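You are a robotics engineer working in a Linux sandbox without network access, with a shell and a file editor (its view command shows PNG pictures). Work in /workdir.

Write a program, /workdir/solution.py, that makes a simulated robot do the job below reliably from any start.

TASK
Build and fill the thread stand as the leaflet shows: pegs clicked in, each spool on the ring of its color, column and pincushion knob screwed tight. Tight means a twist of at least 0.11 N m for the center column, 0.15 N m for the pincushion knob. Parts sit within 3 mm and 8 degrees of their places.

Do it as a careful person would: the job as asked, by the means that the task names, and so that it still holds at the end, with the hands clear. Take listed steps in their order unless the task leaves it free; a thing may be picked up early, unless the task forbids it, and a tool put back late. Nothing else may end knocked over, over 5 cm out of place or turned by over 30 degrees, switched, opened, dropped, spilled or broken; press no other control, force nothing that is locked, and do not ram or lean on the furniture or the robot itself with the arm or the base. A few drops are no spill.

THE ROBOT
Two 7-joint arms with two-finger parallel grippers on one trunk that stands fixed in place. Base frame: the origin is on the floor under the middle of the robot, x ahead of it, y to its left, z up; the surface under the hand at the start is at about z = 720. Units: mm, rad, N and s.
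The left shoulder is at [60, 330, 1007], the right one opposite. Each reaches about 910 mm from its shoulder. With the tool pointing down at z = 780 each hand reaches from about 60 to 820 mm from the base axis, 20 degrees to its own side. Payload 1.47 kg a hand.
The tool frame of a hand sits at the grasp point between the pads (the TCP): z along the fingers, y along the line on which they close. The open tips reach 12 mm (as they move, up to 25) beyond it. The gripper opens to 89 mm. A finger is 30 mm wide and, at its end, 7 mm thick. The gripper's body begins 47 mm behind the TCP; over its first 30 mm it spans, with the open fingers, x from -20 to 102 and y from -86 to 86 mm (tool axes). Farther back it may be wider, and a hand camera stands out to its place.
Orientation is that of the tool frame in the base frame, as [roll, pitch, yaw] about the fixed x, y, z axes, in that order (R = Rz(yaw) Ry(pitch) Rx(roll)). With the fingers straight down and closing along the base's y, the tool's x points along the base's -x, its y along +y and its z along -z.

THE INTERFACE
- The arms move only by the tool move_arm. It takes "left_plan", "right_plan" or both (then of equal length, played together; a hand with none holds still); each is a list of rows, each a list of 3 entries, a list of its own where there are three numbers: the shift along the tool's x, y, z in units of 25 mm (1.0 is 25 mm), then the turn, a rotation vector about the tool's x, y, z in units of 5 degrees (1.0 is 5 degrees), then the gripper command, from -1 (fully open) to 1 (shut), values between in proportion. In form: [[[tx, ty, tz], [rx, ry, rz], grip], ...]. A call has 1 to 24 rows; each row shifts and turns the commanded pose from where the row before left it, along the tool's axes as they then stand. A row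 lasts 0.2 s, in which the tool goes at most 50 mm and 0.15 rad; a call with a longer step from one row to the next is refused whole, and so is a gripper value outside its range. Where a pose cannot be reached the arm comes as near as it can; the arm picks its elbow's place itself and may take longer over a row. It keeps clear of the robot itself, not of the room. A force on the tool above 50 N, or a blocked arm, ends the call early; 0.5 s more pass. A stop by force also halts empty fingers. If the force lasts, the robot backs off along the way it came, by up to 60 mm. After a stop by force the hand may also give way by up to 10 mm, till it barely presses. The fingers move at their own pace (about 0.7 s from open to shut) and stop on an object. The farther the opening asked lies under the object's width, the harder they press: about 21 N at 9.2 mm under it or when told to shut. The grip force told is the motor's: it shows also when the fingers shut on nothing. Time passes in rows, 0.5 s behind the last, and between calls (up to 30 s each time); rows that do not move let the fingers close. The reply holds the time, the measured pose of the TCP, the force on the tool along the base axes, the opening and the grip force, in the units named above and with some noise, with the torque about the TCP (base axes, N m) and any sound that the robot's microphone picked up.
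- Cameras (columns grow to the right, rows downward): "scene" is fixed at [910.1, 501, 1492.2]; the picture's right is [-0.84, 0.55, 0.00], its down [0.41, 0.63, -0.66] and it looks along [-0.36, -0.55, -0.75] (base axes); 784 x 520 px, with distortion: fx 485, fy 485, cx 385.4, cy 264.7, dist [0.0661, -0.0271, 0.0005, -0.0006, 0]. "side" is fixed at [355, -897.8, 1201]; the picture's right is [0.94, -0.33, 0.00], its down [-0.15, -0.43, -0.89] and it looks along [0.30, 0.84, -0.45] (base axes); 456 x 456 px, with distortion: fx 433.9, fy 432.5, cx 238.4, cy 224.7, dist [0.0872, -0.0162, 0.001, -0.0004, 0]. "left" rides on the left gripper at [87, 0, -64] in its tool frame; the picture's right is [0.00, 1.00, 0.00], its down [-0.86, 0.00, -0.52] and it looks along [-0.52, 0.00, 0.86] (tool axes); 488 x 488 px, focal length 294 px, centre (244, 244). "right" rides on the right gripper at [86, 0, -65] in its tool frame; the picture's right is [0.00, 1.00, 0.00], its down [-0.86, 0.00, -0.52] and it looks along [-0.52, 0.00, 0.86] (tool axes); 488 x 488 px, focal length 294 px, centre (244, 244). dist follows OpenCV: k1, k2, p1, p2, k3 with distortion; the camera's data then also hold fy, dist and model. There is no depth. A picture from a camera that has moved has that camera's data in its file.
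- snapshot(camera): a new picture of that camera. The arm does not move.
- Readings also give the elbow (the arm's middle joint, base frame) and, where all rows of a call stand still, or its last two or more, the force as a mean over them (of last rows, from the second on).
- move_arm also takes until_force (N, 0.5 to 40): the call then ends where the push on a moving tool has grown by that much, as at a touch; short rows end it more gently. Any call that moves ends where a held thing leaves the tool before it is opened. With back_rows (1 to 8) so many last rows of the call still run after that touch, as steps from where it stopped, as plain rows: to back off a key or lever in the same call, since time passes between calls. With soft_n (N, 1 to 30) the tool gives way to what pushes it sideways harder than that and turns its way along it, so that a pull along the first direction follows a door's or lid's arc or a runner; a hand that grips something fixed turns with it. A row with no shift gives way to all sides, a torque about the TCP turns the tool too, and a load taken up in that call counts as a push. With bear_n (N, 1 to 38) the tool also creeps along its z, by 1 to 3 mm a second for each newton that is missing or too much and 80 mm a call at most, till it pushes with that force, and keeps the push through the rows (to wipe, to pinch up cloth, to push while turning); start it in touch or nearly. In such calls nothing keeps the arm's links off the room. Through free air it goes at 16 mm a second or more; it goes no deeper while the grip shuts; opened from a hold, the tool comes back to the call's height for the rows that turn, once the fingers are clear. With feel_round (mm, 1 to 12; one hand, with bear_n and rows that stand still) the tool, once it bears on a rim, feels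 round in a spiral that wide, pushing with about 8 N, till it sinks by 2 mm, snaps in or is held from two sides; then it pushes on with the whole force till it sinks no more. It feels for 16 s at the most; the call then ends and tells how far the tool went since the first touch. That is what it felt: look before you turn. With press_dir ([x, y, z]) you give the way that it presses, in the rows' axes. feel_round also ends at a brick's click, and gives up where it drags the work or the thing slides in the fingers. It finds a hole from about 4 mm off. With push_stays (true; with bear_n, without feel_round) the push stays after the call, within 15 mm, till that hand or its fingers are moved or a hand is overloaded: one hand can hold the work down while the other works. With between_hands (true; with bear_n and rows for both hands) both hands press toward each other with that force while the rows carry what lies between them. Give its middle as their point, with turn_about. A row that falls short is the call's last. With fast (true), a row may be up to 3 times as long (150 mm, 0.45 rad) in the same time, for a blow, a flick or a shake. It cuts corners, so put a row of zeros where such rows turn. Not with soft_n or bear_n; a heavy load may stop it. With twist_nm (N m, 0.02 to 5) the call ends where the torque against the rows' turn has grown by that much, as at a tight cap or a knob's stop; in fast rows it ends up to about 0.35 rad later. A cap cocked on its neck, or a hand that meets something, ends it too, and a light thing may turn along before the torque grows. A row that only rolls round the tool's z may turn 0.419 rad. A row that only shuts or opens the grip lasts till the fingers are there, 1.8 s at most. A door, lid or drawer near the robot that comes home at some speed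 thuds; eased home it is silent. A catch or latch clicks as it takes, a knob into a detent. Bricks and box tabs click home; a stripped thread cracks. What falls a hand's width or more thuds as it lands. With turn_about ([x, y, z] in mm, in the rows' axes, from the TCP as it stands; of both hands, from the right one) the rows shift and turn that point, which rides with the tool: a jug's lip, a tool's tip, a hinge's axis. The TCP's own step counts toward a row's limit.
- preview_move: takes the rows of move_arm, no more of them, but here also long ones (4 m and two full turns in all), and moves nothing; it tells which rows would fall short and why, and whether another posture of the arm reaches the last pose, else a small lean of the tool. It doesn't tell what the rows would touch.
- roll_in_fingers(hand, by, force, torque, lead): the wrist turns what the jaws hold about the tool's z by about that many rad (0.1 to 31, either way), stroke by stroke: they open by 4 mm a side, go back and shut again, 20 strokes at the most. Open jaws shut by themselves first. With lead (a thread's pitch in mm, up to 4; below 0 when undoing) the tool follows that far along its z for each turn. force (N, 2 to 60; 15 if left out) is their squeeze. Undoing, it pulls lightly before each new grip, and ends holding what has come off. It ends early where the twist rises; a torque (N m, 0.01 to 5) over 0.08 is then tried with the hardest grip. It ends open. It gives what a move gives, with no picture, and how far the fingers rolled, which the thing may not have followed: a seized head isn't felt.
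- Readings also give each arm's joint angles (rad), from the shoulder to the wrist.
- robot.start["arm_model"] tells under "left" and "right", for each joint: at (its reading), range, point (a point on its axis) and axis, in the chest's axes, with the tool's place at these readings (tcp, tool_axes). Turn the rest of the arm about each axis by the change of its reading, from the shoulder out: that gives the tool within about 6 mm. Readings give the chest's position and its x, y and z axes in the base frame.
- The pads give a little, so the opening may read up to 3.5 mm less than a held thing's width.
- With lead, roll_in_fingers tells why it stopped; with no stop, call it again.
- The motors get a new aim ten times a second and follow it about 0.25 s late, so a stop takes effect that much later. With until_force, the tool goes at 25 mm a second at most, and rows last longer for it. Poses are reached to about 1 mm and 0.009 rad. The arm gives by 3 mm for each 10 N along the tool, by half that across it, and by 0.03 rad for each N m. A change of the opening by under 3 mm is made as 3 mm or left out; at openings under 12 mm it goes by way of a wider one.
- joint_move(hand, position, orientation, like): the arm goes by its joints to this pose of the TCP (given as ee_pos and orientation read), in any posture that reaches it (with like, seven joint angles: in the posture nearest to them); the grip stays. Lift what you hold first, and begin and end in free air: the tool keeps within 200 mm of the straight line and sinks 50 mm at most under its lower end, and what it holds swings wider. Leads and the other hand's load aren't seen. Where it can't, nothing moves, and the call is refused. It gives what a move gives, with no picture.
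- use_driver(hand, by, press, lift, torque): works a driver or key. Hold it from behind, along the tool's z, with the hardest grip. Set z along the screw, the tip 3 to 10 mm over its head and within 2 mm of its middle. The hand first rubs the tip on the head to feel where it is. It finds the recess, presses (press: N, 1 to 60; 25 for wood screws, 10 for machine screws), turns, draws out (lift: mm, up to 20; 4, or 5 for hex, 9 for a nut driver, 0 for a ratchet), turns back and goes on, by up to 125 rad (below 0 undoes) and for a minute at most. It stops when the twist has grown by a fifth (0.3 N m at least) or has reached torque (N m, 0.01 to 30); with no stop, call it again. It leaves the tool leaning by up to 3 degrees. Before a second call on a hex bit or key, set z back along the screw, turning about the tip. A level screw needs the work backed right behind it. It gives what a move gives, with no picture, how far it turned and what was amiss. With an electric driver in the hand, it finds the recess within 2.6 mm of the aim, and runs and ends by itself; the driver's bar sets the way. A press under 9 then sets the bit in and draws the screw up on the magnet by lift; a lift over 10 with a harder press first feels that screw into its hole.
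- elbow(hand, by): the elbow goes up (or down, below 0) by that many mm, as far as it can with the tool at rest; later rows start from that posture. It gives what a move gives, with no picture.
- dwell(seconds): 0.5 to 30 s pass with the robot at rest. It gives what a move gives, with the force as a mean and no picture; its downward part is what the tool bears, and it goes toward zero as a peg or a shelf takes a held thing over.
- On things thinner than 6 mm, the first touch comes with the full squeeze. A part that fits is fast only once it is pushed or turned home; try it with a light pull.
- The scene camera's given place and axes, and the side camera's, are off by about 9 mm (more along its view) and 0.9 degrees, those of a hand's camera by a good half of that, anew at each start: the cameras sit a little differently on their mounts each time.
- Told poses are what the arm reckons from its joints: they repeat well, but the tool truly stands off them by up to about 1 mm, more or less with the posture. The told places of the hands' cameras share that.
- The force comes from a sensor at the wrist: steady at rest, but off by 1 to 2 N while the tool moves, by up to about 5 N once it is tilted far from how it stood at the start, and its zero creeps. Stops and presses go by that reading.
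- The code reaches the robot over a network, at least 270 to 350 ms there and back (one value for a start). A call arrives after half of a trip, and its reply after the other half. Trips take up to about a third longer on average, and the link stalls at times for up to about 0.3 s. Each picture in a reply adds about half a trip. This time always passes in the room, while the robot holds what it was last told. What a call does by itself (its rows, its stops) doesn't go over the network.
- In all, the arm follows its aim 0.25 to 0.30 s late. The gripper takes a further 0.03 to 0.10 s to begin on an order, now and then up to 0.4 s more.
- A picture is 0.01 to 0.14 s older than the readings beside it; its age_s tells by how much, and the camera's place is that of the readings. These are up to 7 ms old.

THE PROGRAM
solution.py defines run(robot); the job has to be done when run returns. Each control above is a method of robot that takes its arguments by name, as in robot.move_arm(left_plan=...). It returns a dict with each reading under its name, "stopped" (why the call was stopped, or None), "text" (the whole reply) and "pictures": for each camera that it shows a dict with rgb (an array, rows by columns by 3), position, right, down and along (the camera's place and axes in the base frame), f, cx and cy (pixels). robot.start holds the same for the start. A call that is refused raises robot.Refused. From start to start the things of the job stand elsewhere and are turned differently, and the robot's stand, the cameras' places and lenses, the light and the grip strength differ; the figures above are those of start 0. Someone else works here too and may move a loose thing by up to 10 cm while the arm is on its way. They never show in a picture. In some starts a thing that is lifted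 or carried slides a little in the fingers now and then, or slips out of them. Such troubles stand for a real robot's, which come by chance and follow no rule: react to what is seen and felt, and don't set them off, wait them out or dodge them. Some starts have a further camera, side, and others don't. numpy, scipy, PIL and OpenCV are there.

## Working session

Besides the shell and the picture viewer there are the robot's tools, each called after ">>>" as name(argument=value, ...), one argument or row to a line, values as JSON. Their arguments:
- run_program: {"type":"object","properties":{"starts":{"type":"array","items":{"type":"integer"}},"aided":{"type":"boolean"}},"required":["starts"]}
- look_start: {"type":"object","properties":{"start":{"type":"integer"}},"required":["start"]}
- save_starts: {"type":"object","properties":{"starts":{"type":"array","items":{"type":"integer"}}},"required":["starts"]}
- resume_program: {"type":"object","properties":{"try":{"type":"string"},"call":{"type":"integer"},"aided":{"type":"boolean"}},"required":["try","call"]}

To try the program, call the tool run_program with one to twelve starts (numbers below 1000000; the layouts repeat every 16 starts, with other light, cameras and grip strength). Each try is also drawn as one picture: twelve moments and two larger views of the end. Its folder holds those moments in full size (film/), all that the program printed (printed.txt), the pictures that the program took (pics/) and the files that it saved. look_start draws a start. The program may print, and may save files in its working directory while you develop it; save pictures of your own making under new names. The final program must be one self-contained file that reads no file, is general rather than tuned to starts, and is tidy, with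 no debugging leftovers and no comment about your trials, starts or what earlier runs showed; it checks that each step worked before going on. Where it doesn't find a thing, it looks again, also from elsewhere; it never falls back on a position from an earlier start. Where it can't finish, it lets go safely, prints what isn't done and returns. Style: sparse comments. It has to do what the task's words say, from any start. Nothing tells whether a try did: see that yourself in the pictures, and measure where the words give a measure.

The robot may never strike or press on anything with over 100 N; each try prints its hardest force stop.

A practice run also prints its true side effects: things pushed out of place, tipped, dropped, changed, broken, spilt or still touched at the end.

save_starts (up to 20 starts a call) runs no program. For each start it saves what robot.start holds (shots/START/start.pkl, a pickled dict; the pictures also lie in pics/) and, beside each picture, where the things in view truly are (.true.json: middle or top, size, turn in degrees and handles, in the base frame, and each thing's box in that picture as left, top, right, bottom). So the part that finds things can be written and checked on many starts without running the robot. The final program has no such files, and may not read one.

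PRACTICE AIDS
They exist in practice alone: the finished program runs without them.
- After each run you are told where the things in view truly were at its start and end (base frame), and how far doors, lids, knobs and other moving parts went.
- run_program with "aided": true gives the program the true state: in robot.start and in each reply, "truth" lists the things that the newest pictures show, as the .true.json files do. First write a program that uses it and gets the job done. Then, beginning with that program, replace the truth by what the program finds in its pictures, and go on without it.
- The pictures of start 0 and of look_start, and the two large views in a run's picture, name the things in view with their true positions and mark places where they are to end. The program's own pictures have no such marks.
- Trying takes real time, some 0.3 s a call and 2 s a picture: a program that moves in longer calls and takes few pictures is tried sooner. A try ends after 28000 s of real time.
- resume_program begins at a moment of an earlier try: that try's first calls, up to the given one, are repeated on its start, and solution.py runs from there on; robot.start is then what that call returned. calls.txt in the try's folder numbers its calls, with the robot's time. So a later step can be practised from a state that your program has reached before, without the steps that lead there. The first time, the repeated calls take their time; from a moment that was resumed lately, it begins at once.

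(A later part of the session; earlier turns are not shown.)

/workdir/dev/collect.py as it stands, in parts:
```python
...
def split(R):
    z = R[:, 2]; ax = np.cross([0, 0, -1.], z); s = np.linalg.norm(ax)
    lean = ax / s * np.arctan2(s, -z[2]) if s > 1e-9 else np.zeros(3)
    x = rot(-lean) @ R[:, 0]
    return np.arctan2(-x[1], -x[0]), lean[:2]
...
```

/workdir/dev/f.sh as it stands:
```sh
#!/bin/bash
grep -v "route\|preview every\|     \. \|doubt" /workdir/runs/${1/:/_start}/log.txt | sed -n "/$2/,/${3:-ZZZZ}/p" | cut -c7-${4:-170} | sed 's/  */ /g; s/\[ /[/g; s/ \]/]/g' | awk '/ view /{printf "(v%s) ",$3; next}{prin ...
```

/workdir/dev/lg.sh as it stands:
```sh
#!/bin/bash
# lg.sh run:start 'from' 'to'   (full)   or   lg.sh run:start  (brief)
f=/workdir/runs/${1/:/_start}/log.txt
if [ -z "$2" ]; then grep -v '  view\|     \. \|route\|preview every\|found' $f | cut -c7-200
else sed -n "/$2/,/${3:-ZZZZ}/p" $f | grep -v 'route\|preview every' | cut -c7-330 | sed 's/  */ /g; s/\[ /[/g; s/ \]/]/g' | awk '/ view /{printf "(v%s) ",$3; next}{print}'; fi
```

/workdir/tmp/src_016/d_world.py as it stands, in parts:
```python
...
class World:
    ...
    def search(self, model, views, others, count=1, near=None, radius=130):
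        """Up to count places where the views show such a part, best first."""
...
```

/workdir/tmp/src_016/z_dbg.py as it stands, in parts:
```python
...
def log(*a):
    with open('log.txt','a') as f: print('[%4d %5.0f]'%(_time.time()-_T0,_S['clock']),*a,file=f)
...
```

```bash
cd /workdir; dev/lg.sh 016:135 'pincushion knob' | cut -c1-180 | sed -n 1,90p
```

```text
 1235] ===== pincushion knob
 1235] rss 223 fault at None
 1235] plan knob right pitch 90 w 42.6 depth 10.0 open 56.6 [846.7 -260. 752.5 -3.3 -0.1 -0.4] [569.7 -45. 758.9 -3.1 -0. -0.5]
 1257] . r [812.4 -256.1 786.7] [-3.27 -0.06 -0.44] F [0. 0. -0.1] T -0.01 w 59.6 0.1 q [-0.6 -0.1]
(v153)  1257] measure knob [851.6 -260.7 739.2] moved [0.7 -0.2 0.2] tilt 64.2 0.54 0.54
 1259] . r [827.4 -258.1 790.8] [-3.27 -0.06 -0.44] F [0. -0.2 -0.1] T 0.0 w 59.6 0.0 q [-0.6 -0.1]
(v154)  1259] measure knob [851.6 -260.7 739.1] moved [0.1 0. -0.2] tilt 64.2 0.58 0.55
 1262] . r [831.1 -257.8 785.7] [-3.27 -0.06 -0.44] F [0.4 0.2 -0.2] T -0.03 w 56.4 0.0 q [-0.6 -0.1]
 1264] . r [847.5 -260.2 752.6] [-3.27 -0.05 -0.44] F [0.5 -0.1 -0.1] T -0.01 w 56.4 0.1 q [-0.6 -0.]
 1266] . r [847.4 -259.9 752.6] [-3.27 -0.05 -0.44] F [0.2 -0.1 0.] T -0.01 w 40.7 25.0 q [-0.6 -0.]
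 1266] gripped 40.7 [-0. 0.3 14.1]
 1268] . r [847.3 -260.1 775.4] [-3.27 -0.05 -0.44] F [0.2 -0.2 -0.6] T 0.0 w 40.7 24.3 q [-0.6 -0.]
 1272] . r [569.7 -44.3 779.7] [-3.15 -0. -0.45] F [-0.1 0. -0.3] T -0.01 w 40.7 24.6 q [-0.8 0.1]
(v155)  1272] in hand [0.4 -0.1 -0.2] [-0. 0.006 -0.] [0.64] slid [0.7 -0. -0.3] [-0. 0. -0.02] 0.61
 1274] . r [569.9 -44. 764.5] [-3.14 0. -0.45] F [0.3 0.2 -0.2] T -0.02 w 40.7 25.7 q [-0.7 0.1]
 1275] . r [569.8 -45.5 758.5] [-3.14 0. -0.45] F [0.5 0. 0.4] T 0.0 w 40.7 24.3 q [-0.7 0.1] | stopped in row 5 (right hand): TOUCH
 1275] set down [0.3 -0.5 -0.1]
 1277] . r [569.7 -45.6 758.5] [-3.14 0. -0.45] F [0.2 -0.2 0.] T 0.01 w 53.6 0.2 q [-0.7 0.1]
 1278] . r [569.4 -45.5 798.5] [-3.13 -0. -0.44] F [0.2 0. -0.3] T -0.01 w 53.6 0.1 q [-0.8 0.2]
 1278] plan knob right pitch 70 w 42.6 depth 8.8 open 56.6 [575. -50.4 760.6 -3. 0.3 -0.1] [560.6 -49.9 752.9 -2.8 0.4 -1.1]
 1285] . r [497.5 -73.1 794.2] [-3.01 0.33 -0.08] F [0.1 0.1 0.2] T -0.01 w 60.3 0.1 q [-0.5 -0.4]
(v156)  1285] measure knob [573.6 -45.8 744.9] moved [-0.8 -0.3 -0.5] tilt 64.2 0.75 0.75
 1288] . r [572.1 -62.9 799.7] [-2.96 0.3 -0.06] F [0. -0.2 -0.1] T -0.01 w 60.3 0.1 q [-0.5 -0.4]
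(v157)  1288] measure knob [573.6 -45.5 744.3] moved [0.1 0.3 -0.6] tilt 64.2 0.81 0.77
 1290] . r [572.4 -60.8 793.9] [-2.95 0.3 -0.06] F [0.1 -0.2 -0.1] T 0.0 w 56.4 0.0 q [-0.5 -0.4]
 1293] . r [574.3 -50.4 759.4] [-2.95 0.3 -0.06] F [0.1 0.2 0.1] T -0.01 w 56.4 0.1 q [-0.5 -0.4]
 1295] . r [574.3 -50. 759.8] [-2.95 0.3 -0.06] F [0.1 0.5 -0.1] T -0.01 w 41.2 26.3 q [-0.5 -0.4]
 1295] gripped 41.2 [0.1 0. 15.4]
 1296] . r [574.2 -49.9 784.] [-2.95 0.31 -0.06] F [0.4 0. -0.6] T 0.0 w 41.2 25.6 q [-0.5 -0.4]
 1300] . r [560.4 -49.1 774.9] [-2.79 0.42 -1.15] F [0. 0. -0.5] T 0.01 w 41.2 25.5 q [-1.2 -1.]
(v158)  1300] in hand [-0.3 -0. 0.9] [0. -0.003 0.001] [0.69] slid [-0.8 -0.1 1.7] [-0. -0. -0.01] 0.72
 1302] . r [559.6 -49.4 760.4] [-2.8 0.41 -1.14] F [0.2 0.1 -0.1] T 0.0 w 41.2 26.1 q [-1.2 -1.]
 1303] . r [559.6 -49.4 760.5] [-2.8 0.41 -1.14] F [0.1 -0.1 -0.2] T 0.02 w 41.2 25.6 q [-1.2 -1.] | right hand out of reach, approached as far as the arm can: row 1 (row 1: joint 
 1303] set down [-0. 1. 7.2]
 1305] . r [559.6 -49.4 760.6] [-2.8 0.41 -1.14] F [0.3 -0.1 -0.1] T 0.04 w 53.6 0.1 q [-1.2 -1.]
 1306] . r [559.5 -50.1 800.6] [-2.8 0.41 -1.14] F [-0.1 0.2 -0.3] T -0.03 w 53.6 0.0 q [-1.3 -1.1]
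 1313] . r [498.4 -560. 918.6] [-1.98 0. -0.] F [-0.1 0.2 -0.1] T 0.0 w 53.6 0.0 q [-2. -2.5]
 1313] plan knob left final pitch 0 w 42.6 depth 10.0 open 56.6 [574. -44. 761.6 0.7 0. -0.] [692.8 28.3 861.6 0.8 0. -0.]
 1318] . l [611.3 -15.5 806.9] [0.71 0. -0.] F [0.3 -0.3 0.3] T -0.01 w 60.3 0.0 q [-0.2 -2.]
(v159)  1318] measure knob [571.7 -40.8 745.6] moved [-2.3 3.2 -0.1] tilt 0.0 0.77 0.77
 1320] . l [572.5 -40.9 801.6] [0.7 -0. 0.] F [0.1 -0.1 0.3] T -0.02 w 60.3 0.1 q [-0.2 -1.9]
(v160)  1320] measure knob [571.7 -40.8 745.5] moved [-0. 0. -0.1] tilt 0.0 0.82 0.77
 1323] . l [572.9 -40.6 795.1] [0.7 -0. 0.] F [0.2 -0.4 0.1] T -0.02 w 56.4 0.0 q [-0.2 -1.9]
 1325] . l [571.8 -40.6 761.1] [0.7 -0. 0.] F [-0.2 -0.5 0.2] T -0.01 w 56.4 0.1 q [-0.2 -1.9]
 1327] . l [571.7 -40.6 761.1] [0.7 -0. 0.] F [-0.2 -0.4 0.] T -0.01 w 41.6 25.9 q [-0.2 -1.9]
 1327] gripped 41.6 [0.1 -0.2 13.6]
 1329] . l [571.9 -40.7 784.6] [0.7 -0. 0.] F [-0.2 -0.4 -0.3] T -0.02 w 41.6 26.2 q [-0.2 -1.9]
 1334] . l [638.2 -22.9 895.8] [3.89 -0. -0.] F [0.2 -0.3 0.1] T -0.03 w 41.2 25.9 q [-0.7 1.]
(v161)  1334] carrier tier [693. 28.5 807.6] 37.2 0.68
 1334] in hand [-0.6 0.1 -0.7] [0.002 -0. 0.] [0.74] slid [-4. -0.1 0.4] [0.09 0. 0.] 0.71
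 1337] . l [693.1 29.1 880.6] [4.49 0. 0.] F [-0.2 -0.5 0.] T -0.02 w 41.2 25.2 q [-0.8 1.6]
(v162)  1337] carrier tier [692.9 28.4 807.7] 37.3 0.71
 1339] . l [698.9 27.3 878.] [4.49 0. -0.] F [0.1 -0.3 0.1] T -0.02 w 41.2 25.3 q [-0.7 1.6]
 1342] . l [698.9 27. 869.3] [4.49 0. -0.] F [0.3 -0.4 0.6] T -0.01 w 41.2 25.4 q [-0.7 1.6] | stopped in row 6 (left hand): TOUCH
 1343] . l [698.2 27.6 869.4] [4.49 0. -0.01] F [0.8 -0.9 2.9] T -0.02 w 41.2 25.2 q [-0.7 1.6]
 1344] . l [698.2 27.7 869.4] [4.49 0. -0.] F [0.5 -0.6 0.7] T -0.01 w 41.2 25.1 q [-0.7 1.6]
 1344] tip -1.2
 1345] . l [699. 27.6 874.3] [4.49 0. -0.] F [0.1 -0.4 -0.2] T -0.02 w 41.2 25.0 q [-0.7 1.6]
 1347] . l [693.3 28.9 875.4] [4.49 0.01 0.] F [0.2 -0.3 -0.1] T -0.02 w 41.2 25.4 q [-0.7 1.6]
 1349] . l [693.4 28.5 868.] [4.5 0. -0.01] F [0.2 -0.4 0.9] T -0.01 w 41.2 25.7 q [-0.8 1.6] | stopped in row 6 (left hand): TOUCH
 1350] . l [693. 28.7 867.9] [4.5 0. -0.01] F [3.3 -1.4 3.1] T -0.02 w 41.2 25.2 q [-0.8 1.6]
 1352] . l [693. 28.7 867.9] [4.5 0. -0.01] F [3.1 -1.1 4.3] T -0.02 w 41.2 25.7 q [-0.8 1.6]
 1352] probe [0. -0.1] -1.7 4.4
 1353] . l [693.1 28.7 868.] [4.5 0. -0.01] F [3.5 -1.4 0.2] T -0.02 w 41.2 24.9 q [-0.8 1.6]
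 1354] . l [693.6 29.7 870.7] [4.49 0.01 0.] F [0. -0.5 0.2] T -0.02 w 41.2 24.3 q [-0.7 1.6]
 1356] . l [693.9 28.6 868.1] [4.49 0. 0.] F [-0.1 -0.3 0.1] T -0.02 w 41.2 25.4 q [-0.7 1.6] | stopped in row 4 (left hand): TOUCH
 1357] . l [693.9 28.5 868.] [4.49 0. 0.] F [-2.2 0.9 5.3] T -0.02 w 41.2 25.2 q [-0.7 1.6]
 1357] probe [0.9 -0.3] -1.2 5.4
 1359] . l [694.1 28.5 868.1] [4.49 0. 0.01] F [-2.4 0.4 -0.3] T -0.02 w 41.2 24.8 q [-0.7 1.6]
 1360] . l [693.6 30.4 872.9] [4.49 0. -0.] F [0.1 -0.4 -0.2] T -0.02 w 41.2 25.3 q [-0.7 1.6]
 1362] . l [693.9 28.8 867.9] [4.49 0. -0.] F [0.1 -0.6 0.7] T -0.02 w 41.2 25.3 q [-0.7 1.6] | stopped in row 4 (left hand): TOUCH
 1363] . l [693.8 29.1 867.8] [4.49 -0. -0.] F [0.3 -1.3 3.9] T -0.02 w 41.2 25.2 q [-0.7 1.6]
 1363] probe [0.8 0.3] -1.0 4.0
 1365] . l [693.9 29.2 867.8] [4.49 -0. 0.] F [0.2 -2.7 0.7] T -0.02 w 41.2 25.0 q [-0.7 1.6]
 1366] . l [691.8 31.1 871.9] [4.5 0.01 -0.] F [0.1 -0.3 0.1] T -0.02 w 41.2 25.3 q [-0.7 1.6]
 1368] . l [692.8 29.3 870.1] [4.49 0.01 -0.] F [0.8 -0.7 0.5] T -0.01 w 41.2 25.4 q [-0.7 1.6] | stopped in row 3 (left hand): TOUCH
 1369] . l [692.5 29.7 870.2] [4.49 0.01 -0.01] F [0.5 -1.1 3.4] T -0.02 w 41.2 24.9 q [-0.7 1.6]
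 1370] . l [692.5 29.7 870.1] [4.49 0.01 -0.01] F [0.3 -0.5 4.9] T -0.02 w 41.2 25.5 q [-0.7 1.6]
 1370] probe [-0.5 0.9] 1.7 5.0
 1372] . l [692.4 29.7 870.3] [4.49 0.01 -0.] F [0. -0.4 1.] T -0.02 w 41.2 25.5 q [-0.7 1.6]
 1373] . l [691.3 28.9 874.] [4.49 0.01 -0.] F [0.1 -0.4 -0.1] T -0.02 w 41.2 25.1 q [-0.7 1.6]
 1375] . l [691.2 28.8 870.3] [4.5 -0. 0.] F [0.2 -0.5 0.6] T -0.01 w 41.2 24.8 q [-0.7 1.6] | stopped in row 4 (left hand): TOUCH
 1376] . l [691.5 29. 870.2] [4.5 -0. -0.] F [-0.7 -0.7 4.] T -0.02 w 41.2 25.2 q [-0.7 1.6]
 1376] probe [-1.5 0.2] 0.1 4.1
 1378] . l [691.7 29. 870.3] [4.5 -0. 0.] F [0.4 -0.7 1.] T -0.02 w 41.2 25.3 q [-0.7 1.6]
 1379] . l [692.6 28.1 873.9] [4.49 0. 0.] F [0. -0.5 -0.1] T -0.02 w 41.2 25.3 q [-0.7 1.6]
 1381] . l [693.5 28.5 868.1] [4.49 0.01 -0.] F [1.4 0.7 -0.5] T -0.02 w 41.2 25.4 q [-0.7 1.6] | stopped in row 5 (left hand): TOUCH
 1382] . l [693. 28.5 867.8] [4.49 0.01 -0.01] F [3.9 1.6 1.7] T -0.03 w 41.2 25.6 q [-0.7 1.6]
 1384] . l [692.9 28.6 867.8] [4.49 0.01 -0.01] F [4.8 1.8 4.3] T -0.03 w 41.2 25.6 q [-0.7 1.6]
 1384] probe [-0.1 -0.2] -2.4 4.4
```

```bash
cd /workdir; dev/lg.sh 016:135 'pincushion knob' | cut -c1-180 | sed -n 91,135p; for r in 015 016; do for d in runs/${r}_start*; do s=${d##*start}; echo -n "$r:$s "; dev/f.sh $r:$s 'pincushion knob' 2>/dev/null | grep -E '\] (tip|probe|at) ' | sed -E 's/.*\] (tip|probe|at) /\1 /' | tr '\n' ';' | cut -c1-250; echo; done; done
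```

```text
 1385] . l [692.1 28.4 867.8] [4.49 0.01 -0.01] F [2.1 3.1 1.2] T -0.02 w 41.2 24.6 q [-0.7 1.6]
 1385] at [-0.9 -0.4 7.2] 1.3
 1386] . l [691.8 28.7 867.6] [4.49 0.01 -0.01] F [2.8 3. 3.7] T -0.02 w 41.2 25.2 q [-0.7 1.6]
 1395] . l [692.6 30.1 867.7] [1.13 -0.01 0.01] F [1.2 4.3 4.4] T 0.0 w 41.2 25.1 q [-0.2 -1.6]
 1397] . l [693.4 25.1 868.5] [0.57 -0.01 0.] F [5. -0.2 3.4] T 0.0 w 41.2 24.9 q [-0.2 -2.2]
 1398] . l [691.9 25.8 869.3] [0.57 -0.01 0.01] F [3.6 -1.1 1.4] T -0.02 w 41.2 25.3 q [-0.2 -2.2]
 1400] . l [692.3 25.1 869.8] [0.57 -0.01 0.] F [0. -0.3 0.3] T -0.02 w 62.9 0.1 q [-0.2 -2.2]
 1404] . l [693.1 30.5 869.5] [5.11 -0. 0.01] F [2. 1.8 2.2] T 0.0 w 63.1 1.7 q [-0.7 2.2]
(v163)  1404] wider 6 0.2 0.57
 1404] carrier base [695.2 23.6 725.7] 16.8 0.57
 1404] wider 6 0.36 0.36
 1404] carrier tier [694.4 23.3 807.7] 26.8 0.36
 1408] . l [696.3 26.4 863.5] [5.11 0.01 -0.] F [5.5 4.4 4.2] T -0.04 w 64.4 4.2 q [-0.7 2.2]
 1410] . l [691.9 20.6 860.7] [5.1 0. 0.01] F [0.1 -0.7 1.1] T -0.02 w 0.0 19.8 q [-0.7 2.2]
 1411] . l [691.9 20.9 860.3] [5.1 0. 0.01] F [0.2 -0.4 0.] T -0.03 w 56.0 0.0 q [-0.7 2.2] | heard: thud
 1413] . l [692.8 20.6 905.1] [5.1 0. 0.01] F [0.3 -0.4 0.6] T -0.03 w 56.0 0.2 q [-0.7 2.3]
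 1417] . l [620.8 16. 959.5] [3.24 0. 0.01] F [0. -0.3 0.2] T -0.02 w 88.8 0.1 q [-0.6 0.4]
(v164)  1421] . l [697.7 42.8 957.7] [4.55 -0.25 0.04] F [0.1 -0.5 0.8] T -0.02 w 88.8 0.1 q [-0.6 1.6]
(v165)  1425] . l [575.9 -75.2 950.4] [3.83 0.32 -0.38] F [0.1 -0.4 -0.1] T 0.0 w 88.8 0.1 q [-0.9 1.3]
(v166)  1430] . l [671.5 96.2 993.3] [5.03 -0.48 -0.16] F [0.2 -0.2 0.5] T -0.03 w 88.8 0.1 q [-0.8 1.7]
(v167)  1430] SETBACK the pincushion knob has come off
 1437] . l [507.4 541.6 923.4] [2.1 -0.03 -0.01] F [0.1 -0.2 0.4] T -0.02 w 88.8 0.1 q [-0.9 -1.6]
 1438] . l [501. 560.3 920.] [1.98 -0. 0.01] F [0. -0.5 0.4] T -0.02 w 88.8 0.0 q [-0.9 -1.8]
 1440] . r [498.9 -369.6 948.5] [-1.79 0. -0.01] F [0.2 -0.2 -0.1] T 0.0 w 88.8 0.1 q [-2.1 -2.4]
(v168)  1443] . r [689.5 -339.9 949.9] [-1.72 -0. -0.] F [-0.1 0.3 0.1] T 0.0 w 88.8 0.1 q [-2. -2.]
(v169)  1446] . r [684.2 -51.9 949.4] [-1.28 0. 0.] F [-0.1 -0.1 -0.1] T 0.0 w 88.8 0.0 q [-1.9 -1.8]
(v170)  1449] . r [500.4 -50.3 949.6] [-1.13 0. 0.] F [0.2 0.2 -0.3] T -0.01 w 88.8 0.0 q [-2.1 -2.2]
(v171)  1453] . r [500. -559.8 920.1] [-1.98 0. -0.] F [0.2 0. -0.4] T 0.0 w 88.8 0.0 q [-1.9 -2.5]
 1455] . l [500.2 369.7 950.8] [1.79 -0. -0.] F [0. -0.5 0.4] T -0.03 w 88.8 0.1 q [-0.6 -1.4]
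(v172)  1458] . l [689.8 339.8 949.] [1.71 0. -0.] F [-0.1 -0.5 0.3] T -0.03 w 88.8 0.1 q [-0.6 -1.6]
(v173)  1462] . l [684.6 52.7 949.7] [1.29 0. 0.] F [0.1 -0.3 0.2] T -0.01 w 88.8 0.0 q [-0.4 -1.5]
(v174)  1464] . l [500.4 50.4 950.2] [1.13 0. 0.] F [0.1 -0.4 0.] T -0.03 w 88.8 0.0 q [-0.4 -1.5]
(v175)  1469] . l [501.5 560.8 919.6] [1.98 0. 0.] F [0.2 -0.8 0.3] T -0.02 w 88.8 0.0 q [-1. -1.8]
 1473] . r [469.8 -430.2 984.3] [-0.59 -0. -0.] F [0. 0.3 -0.1] T -0.02 w 88.8 0.1 q [-2.1 -3.1]
(v176)  1475] . r [660.3 -399.7 984.7] [-0.46 -0.07 -0.13] F [-0.4 0. -0.1] T 0.0 w 88.8 0.0 q [-2.1 -2.4]
(v177)  1479] . r [660.5 -110.3 984.6] [0. -0. -0.15] F [0.1 -0.1 -0.1] T -0.01 w 88.8 0.1 q [-2.1 -2.4]
(v178)  1482] . r [469.8 -109.8 984.8] [0.14 -0. -0.] F [-0.2 0.1 -0.2] T -0.01 w 88.8 0.1 q [-1.4 -2.5]
(v179)  1487] . r [500.1 -559.9 919.6] [-1.98 0. 0.] F [-0.2 0.4 -0.4] T -0.01 w 88.8 0.1 q [-1.9 -1.3]
 1490] . l [470.1 430.1 985.2] [0.58 0. -0.] F [-0.1 -0.3 0.5] T -0.02 w 88.8 0.0 q [-0.8 -2.6]
(v180)  1493] . l [660.8 398.6 984.3] [0.47 0.07 -0.13] F [0. -0.6 0.5] T -0.01 w 88.8 0.0 q [-0.8 -3.]
(v181)  1496] . l [659.8 110.4 984.2] [-0.01 0. -0.15] F [0.2 -0.3 0.3] T -0.02 w 88.8 0.0 q [-0.6 -2.9]
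(v182)  1499] . l [469.9 110.4 985.1] [-0.14 0. -0.] F [0.2 0. 0.2] T -0.03 w 88.8 0.1 q [-0.5 -2.8]
(v183)  1507] . l [500.5 560.5 920.2] [1.98 -0. 0.] F [0.3 -0.6 0.4] T -0.02 w 88.8 0.1 q [-1. -1.8]
 1509] . r [500.4 -369.4 950.4] [-1.79 -0. -0.] F [0. -0.1 -0.4] T -0.01 w 88.8 0.0 q [-1.2 -1.2]
(v184)  1512] . r [690.4 -339.7 950.2] [-1.71 -0. -0.] F [-0.5 0.2 -0.4] T -0.02 w 88.8 0.1 q [-0.9 -1.7]
015:113 tip 0.3;probe [-1. 0.1] -2.9 5.6;at [-0.6 -0. 7.6] -0.3;

015:114 
015:115 tip -0.2;probe [0.1 0.6] -3.0 0.7;at [0.1 0.6 6.8] 0.7;

015:116 tip 0.3;probe [0.4 0.4] -3.0 0.4;at [0.4 0.4 7.3] 0.4;

015:117 tip -0.7;probe [0.3 0.] -3.0 0.6;at [0.3 0. 6.3] 0.6;

015:118 tip -0.3;probe [-0.2 -0.4] -2.8 0.3;at [-0.2 -0.4 6.9] 0.3;

015:119 tip -0.1;probe [-0.1 0.5] -3.0 1.0;at [-0.1 0.5 6.9] 1.0;

015:121 tip -0.2;probe [-0.1 -0.3] -3.2 0.6;at [-0.1 -0.3 6.6] 0.6;

015:122 tip -0.1;probe [-0.9 0.2] -3.1 4.8;at [-0.6 0.3 6.9] -0.8;

015:124 tip -0.2;probe [-0.3 -0.3] -2.7 4.8;at [-0.4 -0.4 7.1] -1.7;

015:125 tip 0.5;probe [-0.6 0.4] -3.2 0.8;at [-0.6 0.4 7.3] 0.8;

015:126 tip -0.3;probe [-0.3 0.] -2.7 4.4;at [-0.2 0. 7.] 1.0;

016:128 tip 0.1;probe [-0. 0.5] -2.8 0.6;at [-0. 0.5 7.3] 0.6;

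016:129 tip -0.4;probe [-1. -0.1] -3.0 4.6;at [-1. -0.2 6.6] 0.8;

016:130 tip 0.1;probe [0.3 -0.] -3.1 0.3;at [0.3 -0. 7.] 0.3;

016:131 tip -0.3;probe [-0.5 -0.8] -3.1 4.9;at [-0. -0.2 7.2] -2.2;

016:133 tip 0.1;probe [-0.7 0.5] -3.1 0.8;at [-0.7 0.5 7.] 0.8;

016:135 tip -1.2;probe [0. -0.1] -1.7 4.4;probe [0.9 -0.3] -1.2 5.4;probe [0.8 0.3] -1.0 4.0;probe [-0.5 0.9] 1.7 5.0;probe [-1.5 0.2] 0.1 4.1;probe [-0.1 -0.2] -2.4 4.4;at [-0.9 -0.4 7.2] 1.3;

016:136 tip -0.8;probe [-0.6 -0.4] -3.0 -0.3;at [-0.6 -0.4 6.2] -0.3;

016:137 tip 0.3;probe [0. -0.1] -3.1 -3.2;at [0. -0.1 7.2] -3.2;

016:139 tip -0.1;probe [-0.9 -0.8] -3.1 4.6;at [-0.8 -0.7 6.9] 1.4;

016:140 
016:142 tip -0.5;probe [-0.9 -0.1] -3.2 5.8;at [-0.5 -0. 6.5] -2.4;

016:143 tip -0.6;probe [-0.3 -0.1] -3.0 0.2;at [-0.3 -0.1 6.4] 0.2;
```

```bash
cd /workdir/dev; python3 vlib.py 016:135 160:45 161:45 162:45 161:45:plain 162:45:plain 163:70 && echo ok
```

```text
ok
```

View /workdir/tmp/v.png

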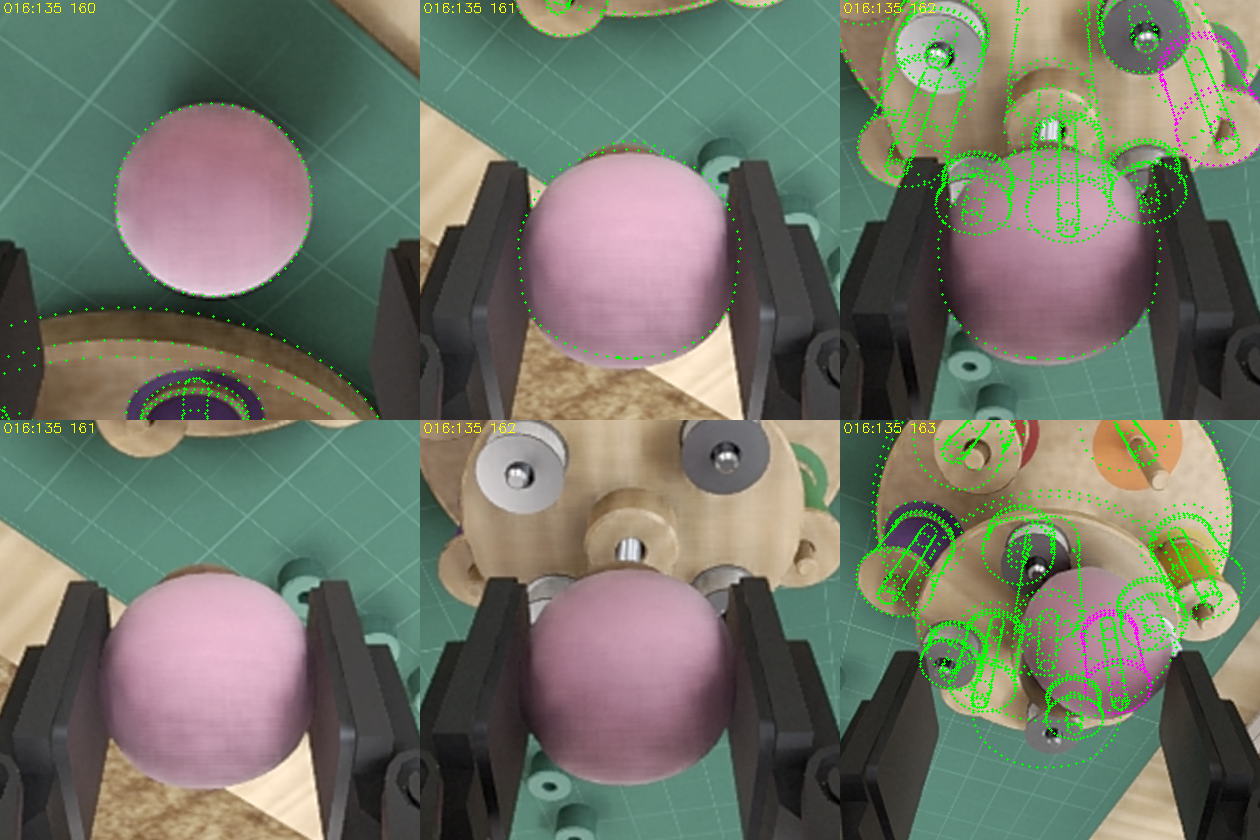

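```bash
cd /workdir; for r in 015 016; do for d in runs/${r}_start*; do s=${d##*start}; echo -n "$r:$s "; dev/f.sh $r:$s 'pincushion knob' 2>/dev/null | grep -B1 -E '\] in hand' | tail -2 | sed -E 's/carrier.*//; s/[0-9]+\] in hand//' | tr '\n' ' ' | cut -c1-150;  dev/lg.sh $r:$s 'pincushion knob' 2>/dev/null | grep -A4 -E '\] at ' | tail -3 | sed -E 's/.*\. [lr] (\[[^]]*\]).*F (\[[^]]*\]).*/\1 F\2/' | tr '\n' ' '; echo; done; done
```

```text
015:113 (v122)  1098]    [0.4 -0. -0.2] [0.002 0. 0.] [0.67] slid [0. 0. -0.3] [0.02 0. 0.] 0.68 
[645. -15.3 867.8] F[-5.2 0.4 5.8] [645. -12.6 867.2] F[-5.5 0.9 5.] [646.1 -12.5 867.] F[-4.9 2. 4.6] 
015:114 
015:115 (v125)  1118]    [0.3 -0. 0.1] [0.003 -0. 0.] [0.71] slid [-0.2 -0. 0.3] [0.02 -0. 0.] 0.72 
[640.8 -66.5 867.8] F[-0.4 0.1 3.9] [641.1 -66.3 867.7] F[0.5 0.4 3.6] [640.9 -66.5 867.7] F[2.5 1.2 -1.7] 
015:116 (v121)  1055]    [-0.3 -0.1 -0.1] [0.002 0. 0.] [0.71] slid [-1.3 -0.1 0.3] [0.02 0. 0.] 0.72 
[644.9 -121.3 867.9] F[2.1 1.6 3.9] [644.6 -121.4 867.8] F[1.2 1.7 4.] [644.6 -121.3 867.8] F[2.6 1.3 0.1] 
015:117 (v139)  1376]    [0.5 -0. 0.2] [0.003 0. 0.] [0.77] slid [0.2 -0.1 0.3] [0.01 0. 0.] 0.78 
[689.7 -18.6 867.2] F[0.6 1.2 6.1] [689.1 -17.3 866.5] F[-1.8 -1.4 6.] [689.6 -17.3 866.3] F[-2.4 -0.6 6.4] 
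015:118 (v114)  1074]    [0.5 0.1 0.2] [0.003 0. 0.] [0.71] slid [0.1 0.1 -0.1] [0.03 -0. 0.] 0.71 
[642.5 -65.1 867.5] F[-3. -1.8 5.2] [642.7 -65.1 867.4] F[-3.1 -1.5 4.8] [642.7 -64.9 867.5] F[-0.9 -1.5 -1.4] 
015:119 (v129)  1210]    [0.3 0.1 0.2] [0. -0. 0.] [0.73] slid [-0.6 0.1 0.5] [0.02 -0. 0.] 0.73 
[695.6 35.2 868.1] F[-1.2 0.8 4.7] [695.7 35.1 868.] F[-3.2 1.4 5.5] [695.5 35.2 868.1] F[0.5 -0.3 -2.7] 
015:121 (v117)  1016]    [0.3 0.1 0.1] [0.003 -0. 0.] [0.71] slid [-0.4 0.1 0.2] [0.03 -0. 0.] 0.71 
[647.5 -15.1 868.] F[-5.5 -1.7 4.9] [647.7 -15.1 867.9] F[-3. -0.6 4.2] [647.7 -15.2 867.9] F[-1.2 1.6 -1.7] 
015:122 (v136)  1073]    [0.2 0. 0.1] [0.001 -0. 0.] [0.69] slid [-0.1 0. 0.3] [0.01 -0. 0.] 0.72 
[645. -14.3 867.4] F[-2.6 0.6 4.6] [645.6 -12.8 866.5] F[-4.7 -0.6 5.2] [645.7 -13. 866.3] F[-1.7 1. 4.] 
015:124 (v120)  1092]    [0.2 0. 0.1] [0.001 -0. 0.] [0.66] slid [-1.9 0.1 1.4] [0.05 -0. 0.] 0.66 
[643.9 -14.4 867.4] F[-2.1 -0.8 2.9] [643.8 -14.2 867.3] F[-1.8 -1. 3.1] [643.7 -14.3 867.3] F[0.3 0. -1.9] 
015:125 (v121)  1068]    [0.4 0. -0.1] [0.003 -0. 0.] [0.74] slid [0.4 0. -0.3] [0.02 -0. 0.] 0.72 
[643.8 -67.5 868.5] F[-2.4 0.4 2.2] [644.4 -67.1 868.4] F[-3.8 1. 2.2] [644.9 -70.3 868.3] F[1.2 0.4 -3.3] 
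015:126 (v114)  954]    [0.1 -0. -0.2] [0.002 -0. -0.] [0.68] slid [-0.2 -0.1 -0.1] [0.02 -0. 0.] 0.67 
[641.6 -65.3 866.7] F[-0.9 1.2 3.4] [641.9 -65.4 866.6] F[-0.6 1.4 3.7] [641.6 -66. 866.8] F[0.9 2.6 0.] 
016:128 (v160)  1287]    [0.1 -0. -0.3] [0.004 0. 0.] [0.68] slid [-1.5 0.1 -0.] [0.06 -0. 0.] 0.73 
[641.8 -115.3 866.1] F[0.4 0.6 6.2] [641.7 -115.5 865.9] F[1.4 1. 3.7] [641.7 -115.5 866.] F[3. 1.6 1.1] 
016:129 (v201)  1804]    [0.4 0.1 -0.1] [0.003 -0. 0.] [0.62] slid [-0.1 0.1 -0.2] [0.03 -0. 0.] 0.63 
[644.7 -19.9 867.1] F[-3.5 -0.5 4.] [644.7 -19.8 867.1] F[-0.7 0.7 3.5] [645. -19.9 867.1] F[-1. 1.6 -1.4] 
016:130 (v156)  1241]    [0.5 0. -0.] [0.003 -0. -0.] [0.69] slid [0.5 0.1 -0.6] [0.02 -0. 0.] 0.68 
[644.5 -64.9 867.8] F[-0.2 -2. 4.3] [645. -64.8 867.6] F[-3.6 -2.1 4.8] [644.6 -64.5 867.8] F[0.4 -1.3 -3.3] 
016:131 (v140)  1186]    [-0. -0. 0.1] [0.001 0. -0.] [0.73] slid [-0.9 -0. 0.7] [0.02 0. 0.] 0.71 
[644.3 -65.7 867.8] F[-1.5 -1. 3.1] [644.3 -65.8 867.7] F[2. -0.2 2.7] [644.3 -65.8 867.7] F[1. 0. -1.6] 
016:133 (v165)  1363]    [-0.4 -0. -0.6] [0.002 0. -0.] [0.76] slid [-0.9 -0.1 -0.5] [0.01 0. 0.] 0.77 
[690.8 -19.5 867.2] F[-3.9 -1.5 4.3] [690.9 -19.5 867.1] F[-4.2 -1.2 3.9] [691.3 -19.6 867.4] F[-2. 0.2 -1.2] 
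016:135 (v161)  1334]    [-0.6 0.1 -0.7] [0.002 -0. 0.] [0.74] slid [-4. -0.1 0.4] [0.09 0. 0.] 0.71 
[692.6 30.1 867.7] F[1.2 4.3 4.4] [693.4 25.1 868.5] F[5. -0.2 3.4] [691.9 25.8 869.3] F[3.6 -1.1 1.4] 
016:136 (v165)  1374]    [0.4 0. 0.1] [0.003 -0. 0.] [0.76] slid [-0.1 -0. 0.3] [0.02 0. 0.] 0.74 
[639.7 85.2 866.9] F[-5.1 1.5 7.5] [639.8 85.1 866.8] F[-4.9 1.5 7.1] [640.1 85.7 867.1] F[-1.2 -0.2 -2.8] 
016:137 (v143)  1150]    [0.1 0.1 -0.5] [0.002 -0. 0.] [0.7] slid [0.4 0.2 -1.] [0.01 -0. 0.] 0.69 
[643.4 -19. 867.3] F[-0.9 -0.2 5.] [643.8 -18.2 867.] F[-2. -0.7 4.6] [644. -18.3 866.9] F[-2.1 -1. 4.5] 
016:139 (v173)  1308]    [0.4 0. 0.] [0.003 -0. 0.] [0.68] slid [0.2 0.1 -0.2] [0.02 -0. 0.] 0.7 
[643. -16.2 867.8] F[-2.4 -0.7 4.4] [642.9 -15.4 867.3] F[-5. -3.4 5.4] [643.2 -15.3 867.1] F[-4.9 -1.6 4.9] 
016:140 
016:142 (v141)  1206]    [0.3 0. 0.3] [0.002 -0. -0.] [0.67] slid [0.3 0. -0.2] [0.02 0. 0.] 0.67 
[648.2 -68.3 867.7] F[-0.8 1.5 3.9] [648.4 -68.3 867.4] F[-2. 0.7 4.4] [648.6 -68.2 867.3] F[-2.5 0.2 4.7] 
016:143 (v142)  1172]    [0.4 -0. 0.2] [0.003 -0. -0.] [0.76] slid [-0.6 -0. 0.6] [0.03 -0. 0.] 0.76 
[641. 83.5 867.2] F[-4.2 1.5 4.3] [641.5 83.1 867.1] F[-4.2 1.6 4.3] [641.3 83.2 867.1] F[-0.3 -0.3 -2.4] 
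```

```bash
cd /workdir; cat > dev/t26.py <<'E'
import re,glob,sys
for f in sorted(glob.glob('/workdir/runs/01[2-6]_start*/log.txt')):
    seat=None; on=False; out=[]
    for l in open(f):
        if '=====' in l: seat=l.split('===== ')[1].strip(); on=False
        if '] plan ' in l: final='final' in l
        if '] gripped' in l and seat and re.search(sys.argv[1],seat) and final: on=True; ws=[]; info=''
        elif on and (m:=re.search(r' w ([\d.]+) ',l)) and '. ' in l: ws.append(float(m.group(1)))
        elif on and 'in hand' in l: info+=l.split('in hand')[1].strip()+' '
        elif on and ('] probe' in l or 'SETBACK' in l or 'FAULT' in l):
            on=False
            if ws and 'probe' in l and (abs(ws[0]-ws[-1])>float(sys.argv[2])): print(f.split('/')[3],seat,ws[0],ws[1],ws[-1],re.sub(r'\s+',' ',info),l.split(']',1)[1].strip())
E
python3 dev/t26.py knob -1 | cut -c1-200
```

```text
012_start35 pincushion knob 40.8 40.8 40.8 [ 0.3 -0. -0.1] [0.002 0. 0. ] [0.67] slid [ 0.2 -0. -0.2] [0.01 0. 0. ] 0.7  probe [-0.   0.8] -0.1 4.7
012_start36 pincushion knob 40.7 40.7 40.7 [0.1 0. 0. ] [0.002 0. 0. ] [0.72] slid [-1.6 0.1 0.6] [0.04 0. 0. ] 0.75  probe [-0.5 -0.8] -2.8 0.4
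012_start43 pincushion knob 40.9 40.9 40.9 [ 0.5 0.1 -0.1] [ 0.002 -0. 0. ] [0.63] slid [ 0.7 0.1 -0.6] [ 0.02 -0. 0. ] 0.64  probe [-0.5 -0.6] -3.1 5.3
012_start45 pincushion knob 41.6 41.6 41.6 [-0.1 0. 0.3] [-0.001 -0. -0. ] [0.7] slid [-0.6 0.1 0.9] [-0.01 0. 0. ] 0.72  probe [-0.3 -0.7] 0.1 5.0
012_start47 pincushion knob 41.6 41.6 41.6 [ 0.1 -0. -0.7] [ 0.002 -0. -0. ] [0.69] slid [-3.3 -0.1 2.2] [ 0.08 -0. 0. ] 0.75  probe [ 0.  -0.5] -3.1 0.6
012_start48 pincushion knob 40.8 40.8 40.8 [ 0.2 0.1 -0.3] [0.003 0. 0. ] [0.69] slid [ 0.1 0. -0.6] [0.02 0. 0. ] 0.67  probe [-0.7 -0.3] -3.2 3.6
012_start50 pincushion knob 40.7 40.7 40.7 [ 0.3 0. -0.3] [ 0.002 -0. -0. ] [0.59] slid [ 0. 0. -0.6] [0.03 0. 0. ] 0.6  probe [-1.  -0.6] -2.9 6.3
013_start49 pincushion knob 40.8 40.8 40.8 [0.4 0.1 0.1] [ 0.002 -0. 0. ] [0.71] slid [-0.2 0.1 0.2] [ 0.03 -0. 0. ] 0.71  probe [-0.3 -0. ] -3.0 4.7
013_start53 pincushion knob 40.9 40.9 40.9 [ 0.3 -0. 0.1] [0.001 0. 0. ] [0.73] slid [-0.1 -0. 0.4] [0.01 0. 0. ] 0.74  probe [ 0.4 -0. ] 0.3 3.9
013_start54 pincushion knob 40.8 40.8 40.8 [ 0.3 0.1 -0. ] [ 0.003 -0. 0. ] [0.69] slid [-0.2 0.1 0.1] [0.02 0. 0. ] 0.69  probe [-0.4 -0.1] -3.1 0.5
013_start56 pincushion knob 41.6 41.2 41.2 [-0.3 -0.1 -0.8] [ 0.001 -0. -0. ] [0.71] slid [-3.7 -0.3 2.7] [ 0.02 -0. 0. ] 0.58  probe [-0.1  0. ] -0.8 3.7
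013_start56 pincushion knob 41.6 41.6 41.6 [ 0.5 -0.1 0.4] [0.003 0. 0. ] [0.77] slid [-0.5 -0.2 0.7] [0.03 0. 0. ] 0.77  probe [0.1 1.1] -2.9 3.9
013_start57 pincushion knob 40.8 40.8 40.8 [ 0.5 0. -0.1] [ 0.003 -0. -0. ] [0.72] slid [ 0.5 0.1 -0.8] [ 0.02 -0. 0. ] 0.67  probe [-0.8 -0.6] -3.3 4.4
013_start58 pincushion knob 41.6 41.6 41.6 [-0.1 -0. -0.5] [ 0.002 -0. -0. ] [0.75] slid [-1.6 -0. 0.4] [ 0.04 -0. 0. ] 0.69  probe [-0.4  0.4] -3.3 0.9
013_start60 pincushion knob 40.8 40.8 40.8 [ 0.3 0. -0.1] [ 0.003 -0. 0. ] [0.7] slid [-0.2 0. -0.2] [0.03 0. 0. ] 0.68  probe [-0.3  0.2] -2.8 4.0
013_start62 pincushion knob 41.2 41.2 41.2 [ 0. 0. -0.1] [ 0.003 -0. -0. ] [0.69] slid [-0.6 0. 0.2] [0.02 0. 0. ] 0.72  probe [ 0.1 -0.3] -2.9 0.7
013_start66 pincushion knob 41.7 41.7 41.7 [ 0.4 0. -0.4] [ 0. -0. -0.] [0.66] slid [ 1.1 0.1 -1.4] [ 0.02 -0. 0. ] 0.64  probe [1.1 0.3] -0.1 5.7
015_start113 pincushion knob 40.8 40.8 40.8 [ 0.4 -0. -0.2] [0.002 0. 0. ] [0.67] slid [ 0. 0. -0.3] [0.02 0. 0. ] 0.68  probe [-1.   0.1] -2.9 5.6
015_start115 pincushion knob 40.6 40.6 40.6 [ 0.3 -0. 0.1] [ 0.003 -0. 0. ] [0.71] slid [-0.2 -0. 0.3] [ 0.02 -0. 0. ] 0.72  probe [0.1 0.6] -3.0 0.7
015_start116 pincushion knob 40.8 40.8 40.8 [-0.3 -0.1 -0.1] [0.002 0. 0. ] [0.71] slid [-1.3 -0.1 0.3] [0.02 0. 0. ] 0.72  probe [0.4 0.4] -3.0 0.4
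015_start117 pincushion knob 40.8 40.8 40.8 [ 0.5 -0. 0.2] [0.003 0. 0. ] [0.77] slid [ 0.2 -0.1 0.3] [0.01 0. 0. ] 0.78  probe [0.3 0. ] -3.0 0.6
015_start118 pincushion knob 40.8 40.8 40.8 [0.5 0.1 0.2] [0.003 0. 0. ] [0.71] slid [ 0.1 0.1 -0.1] [ 0.03 -0. 0. ] 0.71  probe [-0.2 -0.4] -2.8 0.3
015_start119 pincushion knob 41.0 41.0 41.0 [0.3 0.1 0.2] [ 0. -0. 0.] [0.73] slid [-0.6 0.1 0.5] [ 0.02 -0. 0. ] 0.73  probe [-0.1  0.5] -3.0 1.0
015_start121 pincushion knob 41.4 41.4 41.4 [0.3 0.1 0.1] [ 0.003 -0. 0. ] [0.71] slid [-0.4 0.1 0.2] [ 0.03 -0. 0. ] 0.71  probe [-0.1 -0.3] -3.2 0.6
015_start122 pincushion knob 41.7 41.7 41.7 [0.2 0. 0.1] [ 0.001 -0. 0. ] [0.69] slid [-0.1 0. 0.3] [ 0.01 -0. 0. ] 0.72  probe [-0.9  0.2] -3.1 4.8
015_start124 pincushion knob 40.9 40.9 40.9 [0.2 0. 0.1] [ 0.001 -0. 0. ] [0.66] slid [-1.9 0.1 1.4] [ 0.05 -0. 0. ] 0.66  probe [-0.3 -0.3] -2.7 4.8
015_start125 pincushion knob 40.8 40.8 40.8 [ 0.4 0. -0.1] [ 0.003 -0. 0. ] [0.74] slid [ 0.4 0. -0.3] [ 0.02 -0. 0. ] 0.72  probe [-0.6  0.4] -3.2 0.8
015_start126 pincushion knob 40.8 40.8 40.8 [ 0.1 -0. -0.2] [ 0.002 -0. -0. ] [0.68] slid [-0.2 -0.1 -0.1] [ 0.02 -0. 0. ] 0.67  probe [-0.3  0. ] -2.7 4.4
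016_start128 pincushion knob 41.4 41.4 41.4 [ 0.1 -0. -0.3] [0.004 0. 0. ] [0.68] slid [-1.5 0.1 -0. ] [ 0.06 -0. 0. ] 0.73  probe [-0.   0.5] -2.8 0.6
016_start129 pincushion knob 41.2 41.2 41.2 [ 0.4 0.1 -0.1] [ 0.003 -0. 0. ] [0.62] slid [-0.1 0.1 -0.2] [ 0.03 -0. 0. ] 0.63  probe [-1.  -0.1] -3.0 4.6
016_start130 pincushion knob 40.8 40.8 40.8 [ 0.5 0. -0. ] [ 0.003 -0. -0. ] [0.69] slid [ 0.5 0.1 -0.6] [ 0.02 -0. 0. ] 0.68  probe [ 0.3 -0. ] -3.1 0.3
016_start131 pincushion knob 40.9 40.9 40.9 [-0. -0. 0.1] [ 0.001 0. -0. ] [0.73] slid [-0.9 -0. 0.7] [0.02 0. 0. ] 0.71  probe [-0.5 -0.8] -3.1 4.9
016_start133 pincushion knob 40.9 40.9 40.9 [-0.4 -0. -0.6] [ 0.002 0. -0. ] [0.76] slid [-0.9 -0.1 -0.5] [0.01 0. 0. ] 0.77  probe [-0.7  0.5] -3.1 0.8
016_start135 pincushion knob 41.6 41.2 41.2 [-0.6 0.1 -0.7] [ 0.002 -0. 0. ] [0.74] slid [-4. -0.1 0.4] [0.09 0. 0. ] 0.71  probe [ 0.  -0.1] -1.7 4.4
016_start136 pincushion knob 41.3 41.3 41.3 [0.4 0. 0.1] [ 0.003 -0. 0. ] [0.76] slid [-0.1 -0. 0.3] [0.02 0. 0. ] 0.74  probe [-0.6 -0.4] -3.0 -0.3
016_start137 pincushion knob 40.8 40.8 40.8 [ 0.1 0.1 -0.5] [ 0.002 -0. 0. ] [0.7] slid [ 0.4 0.2 -1. ] [ 0.01 -0. 0. ] 0.69  probe [ 0.  -0.1] -3.1 -3.2
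016_start139 pincushion knob 40.7 40.7 40.7 [0.4 0. 0. ] [ 0.003 -0. 0. ] [0.68] slid [ 0.2 0.1 -0.2] [ 0.02 -0. 0. ] 0.7  probe [-0.9 -0.8] -3.1 4.6
016_start142 pincushion knob 41.2 41.2 41.2 [0.3 0. 0.3] [ 0.002 -0. -0. ] [0.67] slid [ 0.3 0. -0.2] [0.02 0. 0. ] 0.67  probe [-0.9 -0.1] -3.2 5.8
016_start143 pincushion knob 41.6 41.6 41.6 [ 0.4 -0. 0.2] [ 0.003 -0. -0. ] [0.76] slid [-0.6 -0. 0.6] [ 0.03 -0. 0. ] 0.76  probe [-0.3 -0.1] -3.0 0.2
```

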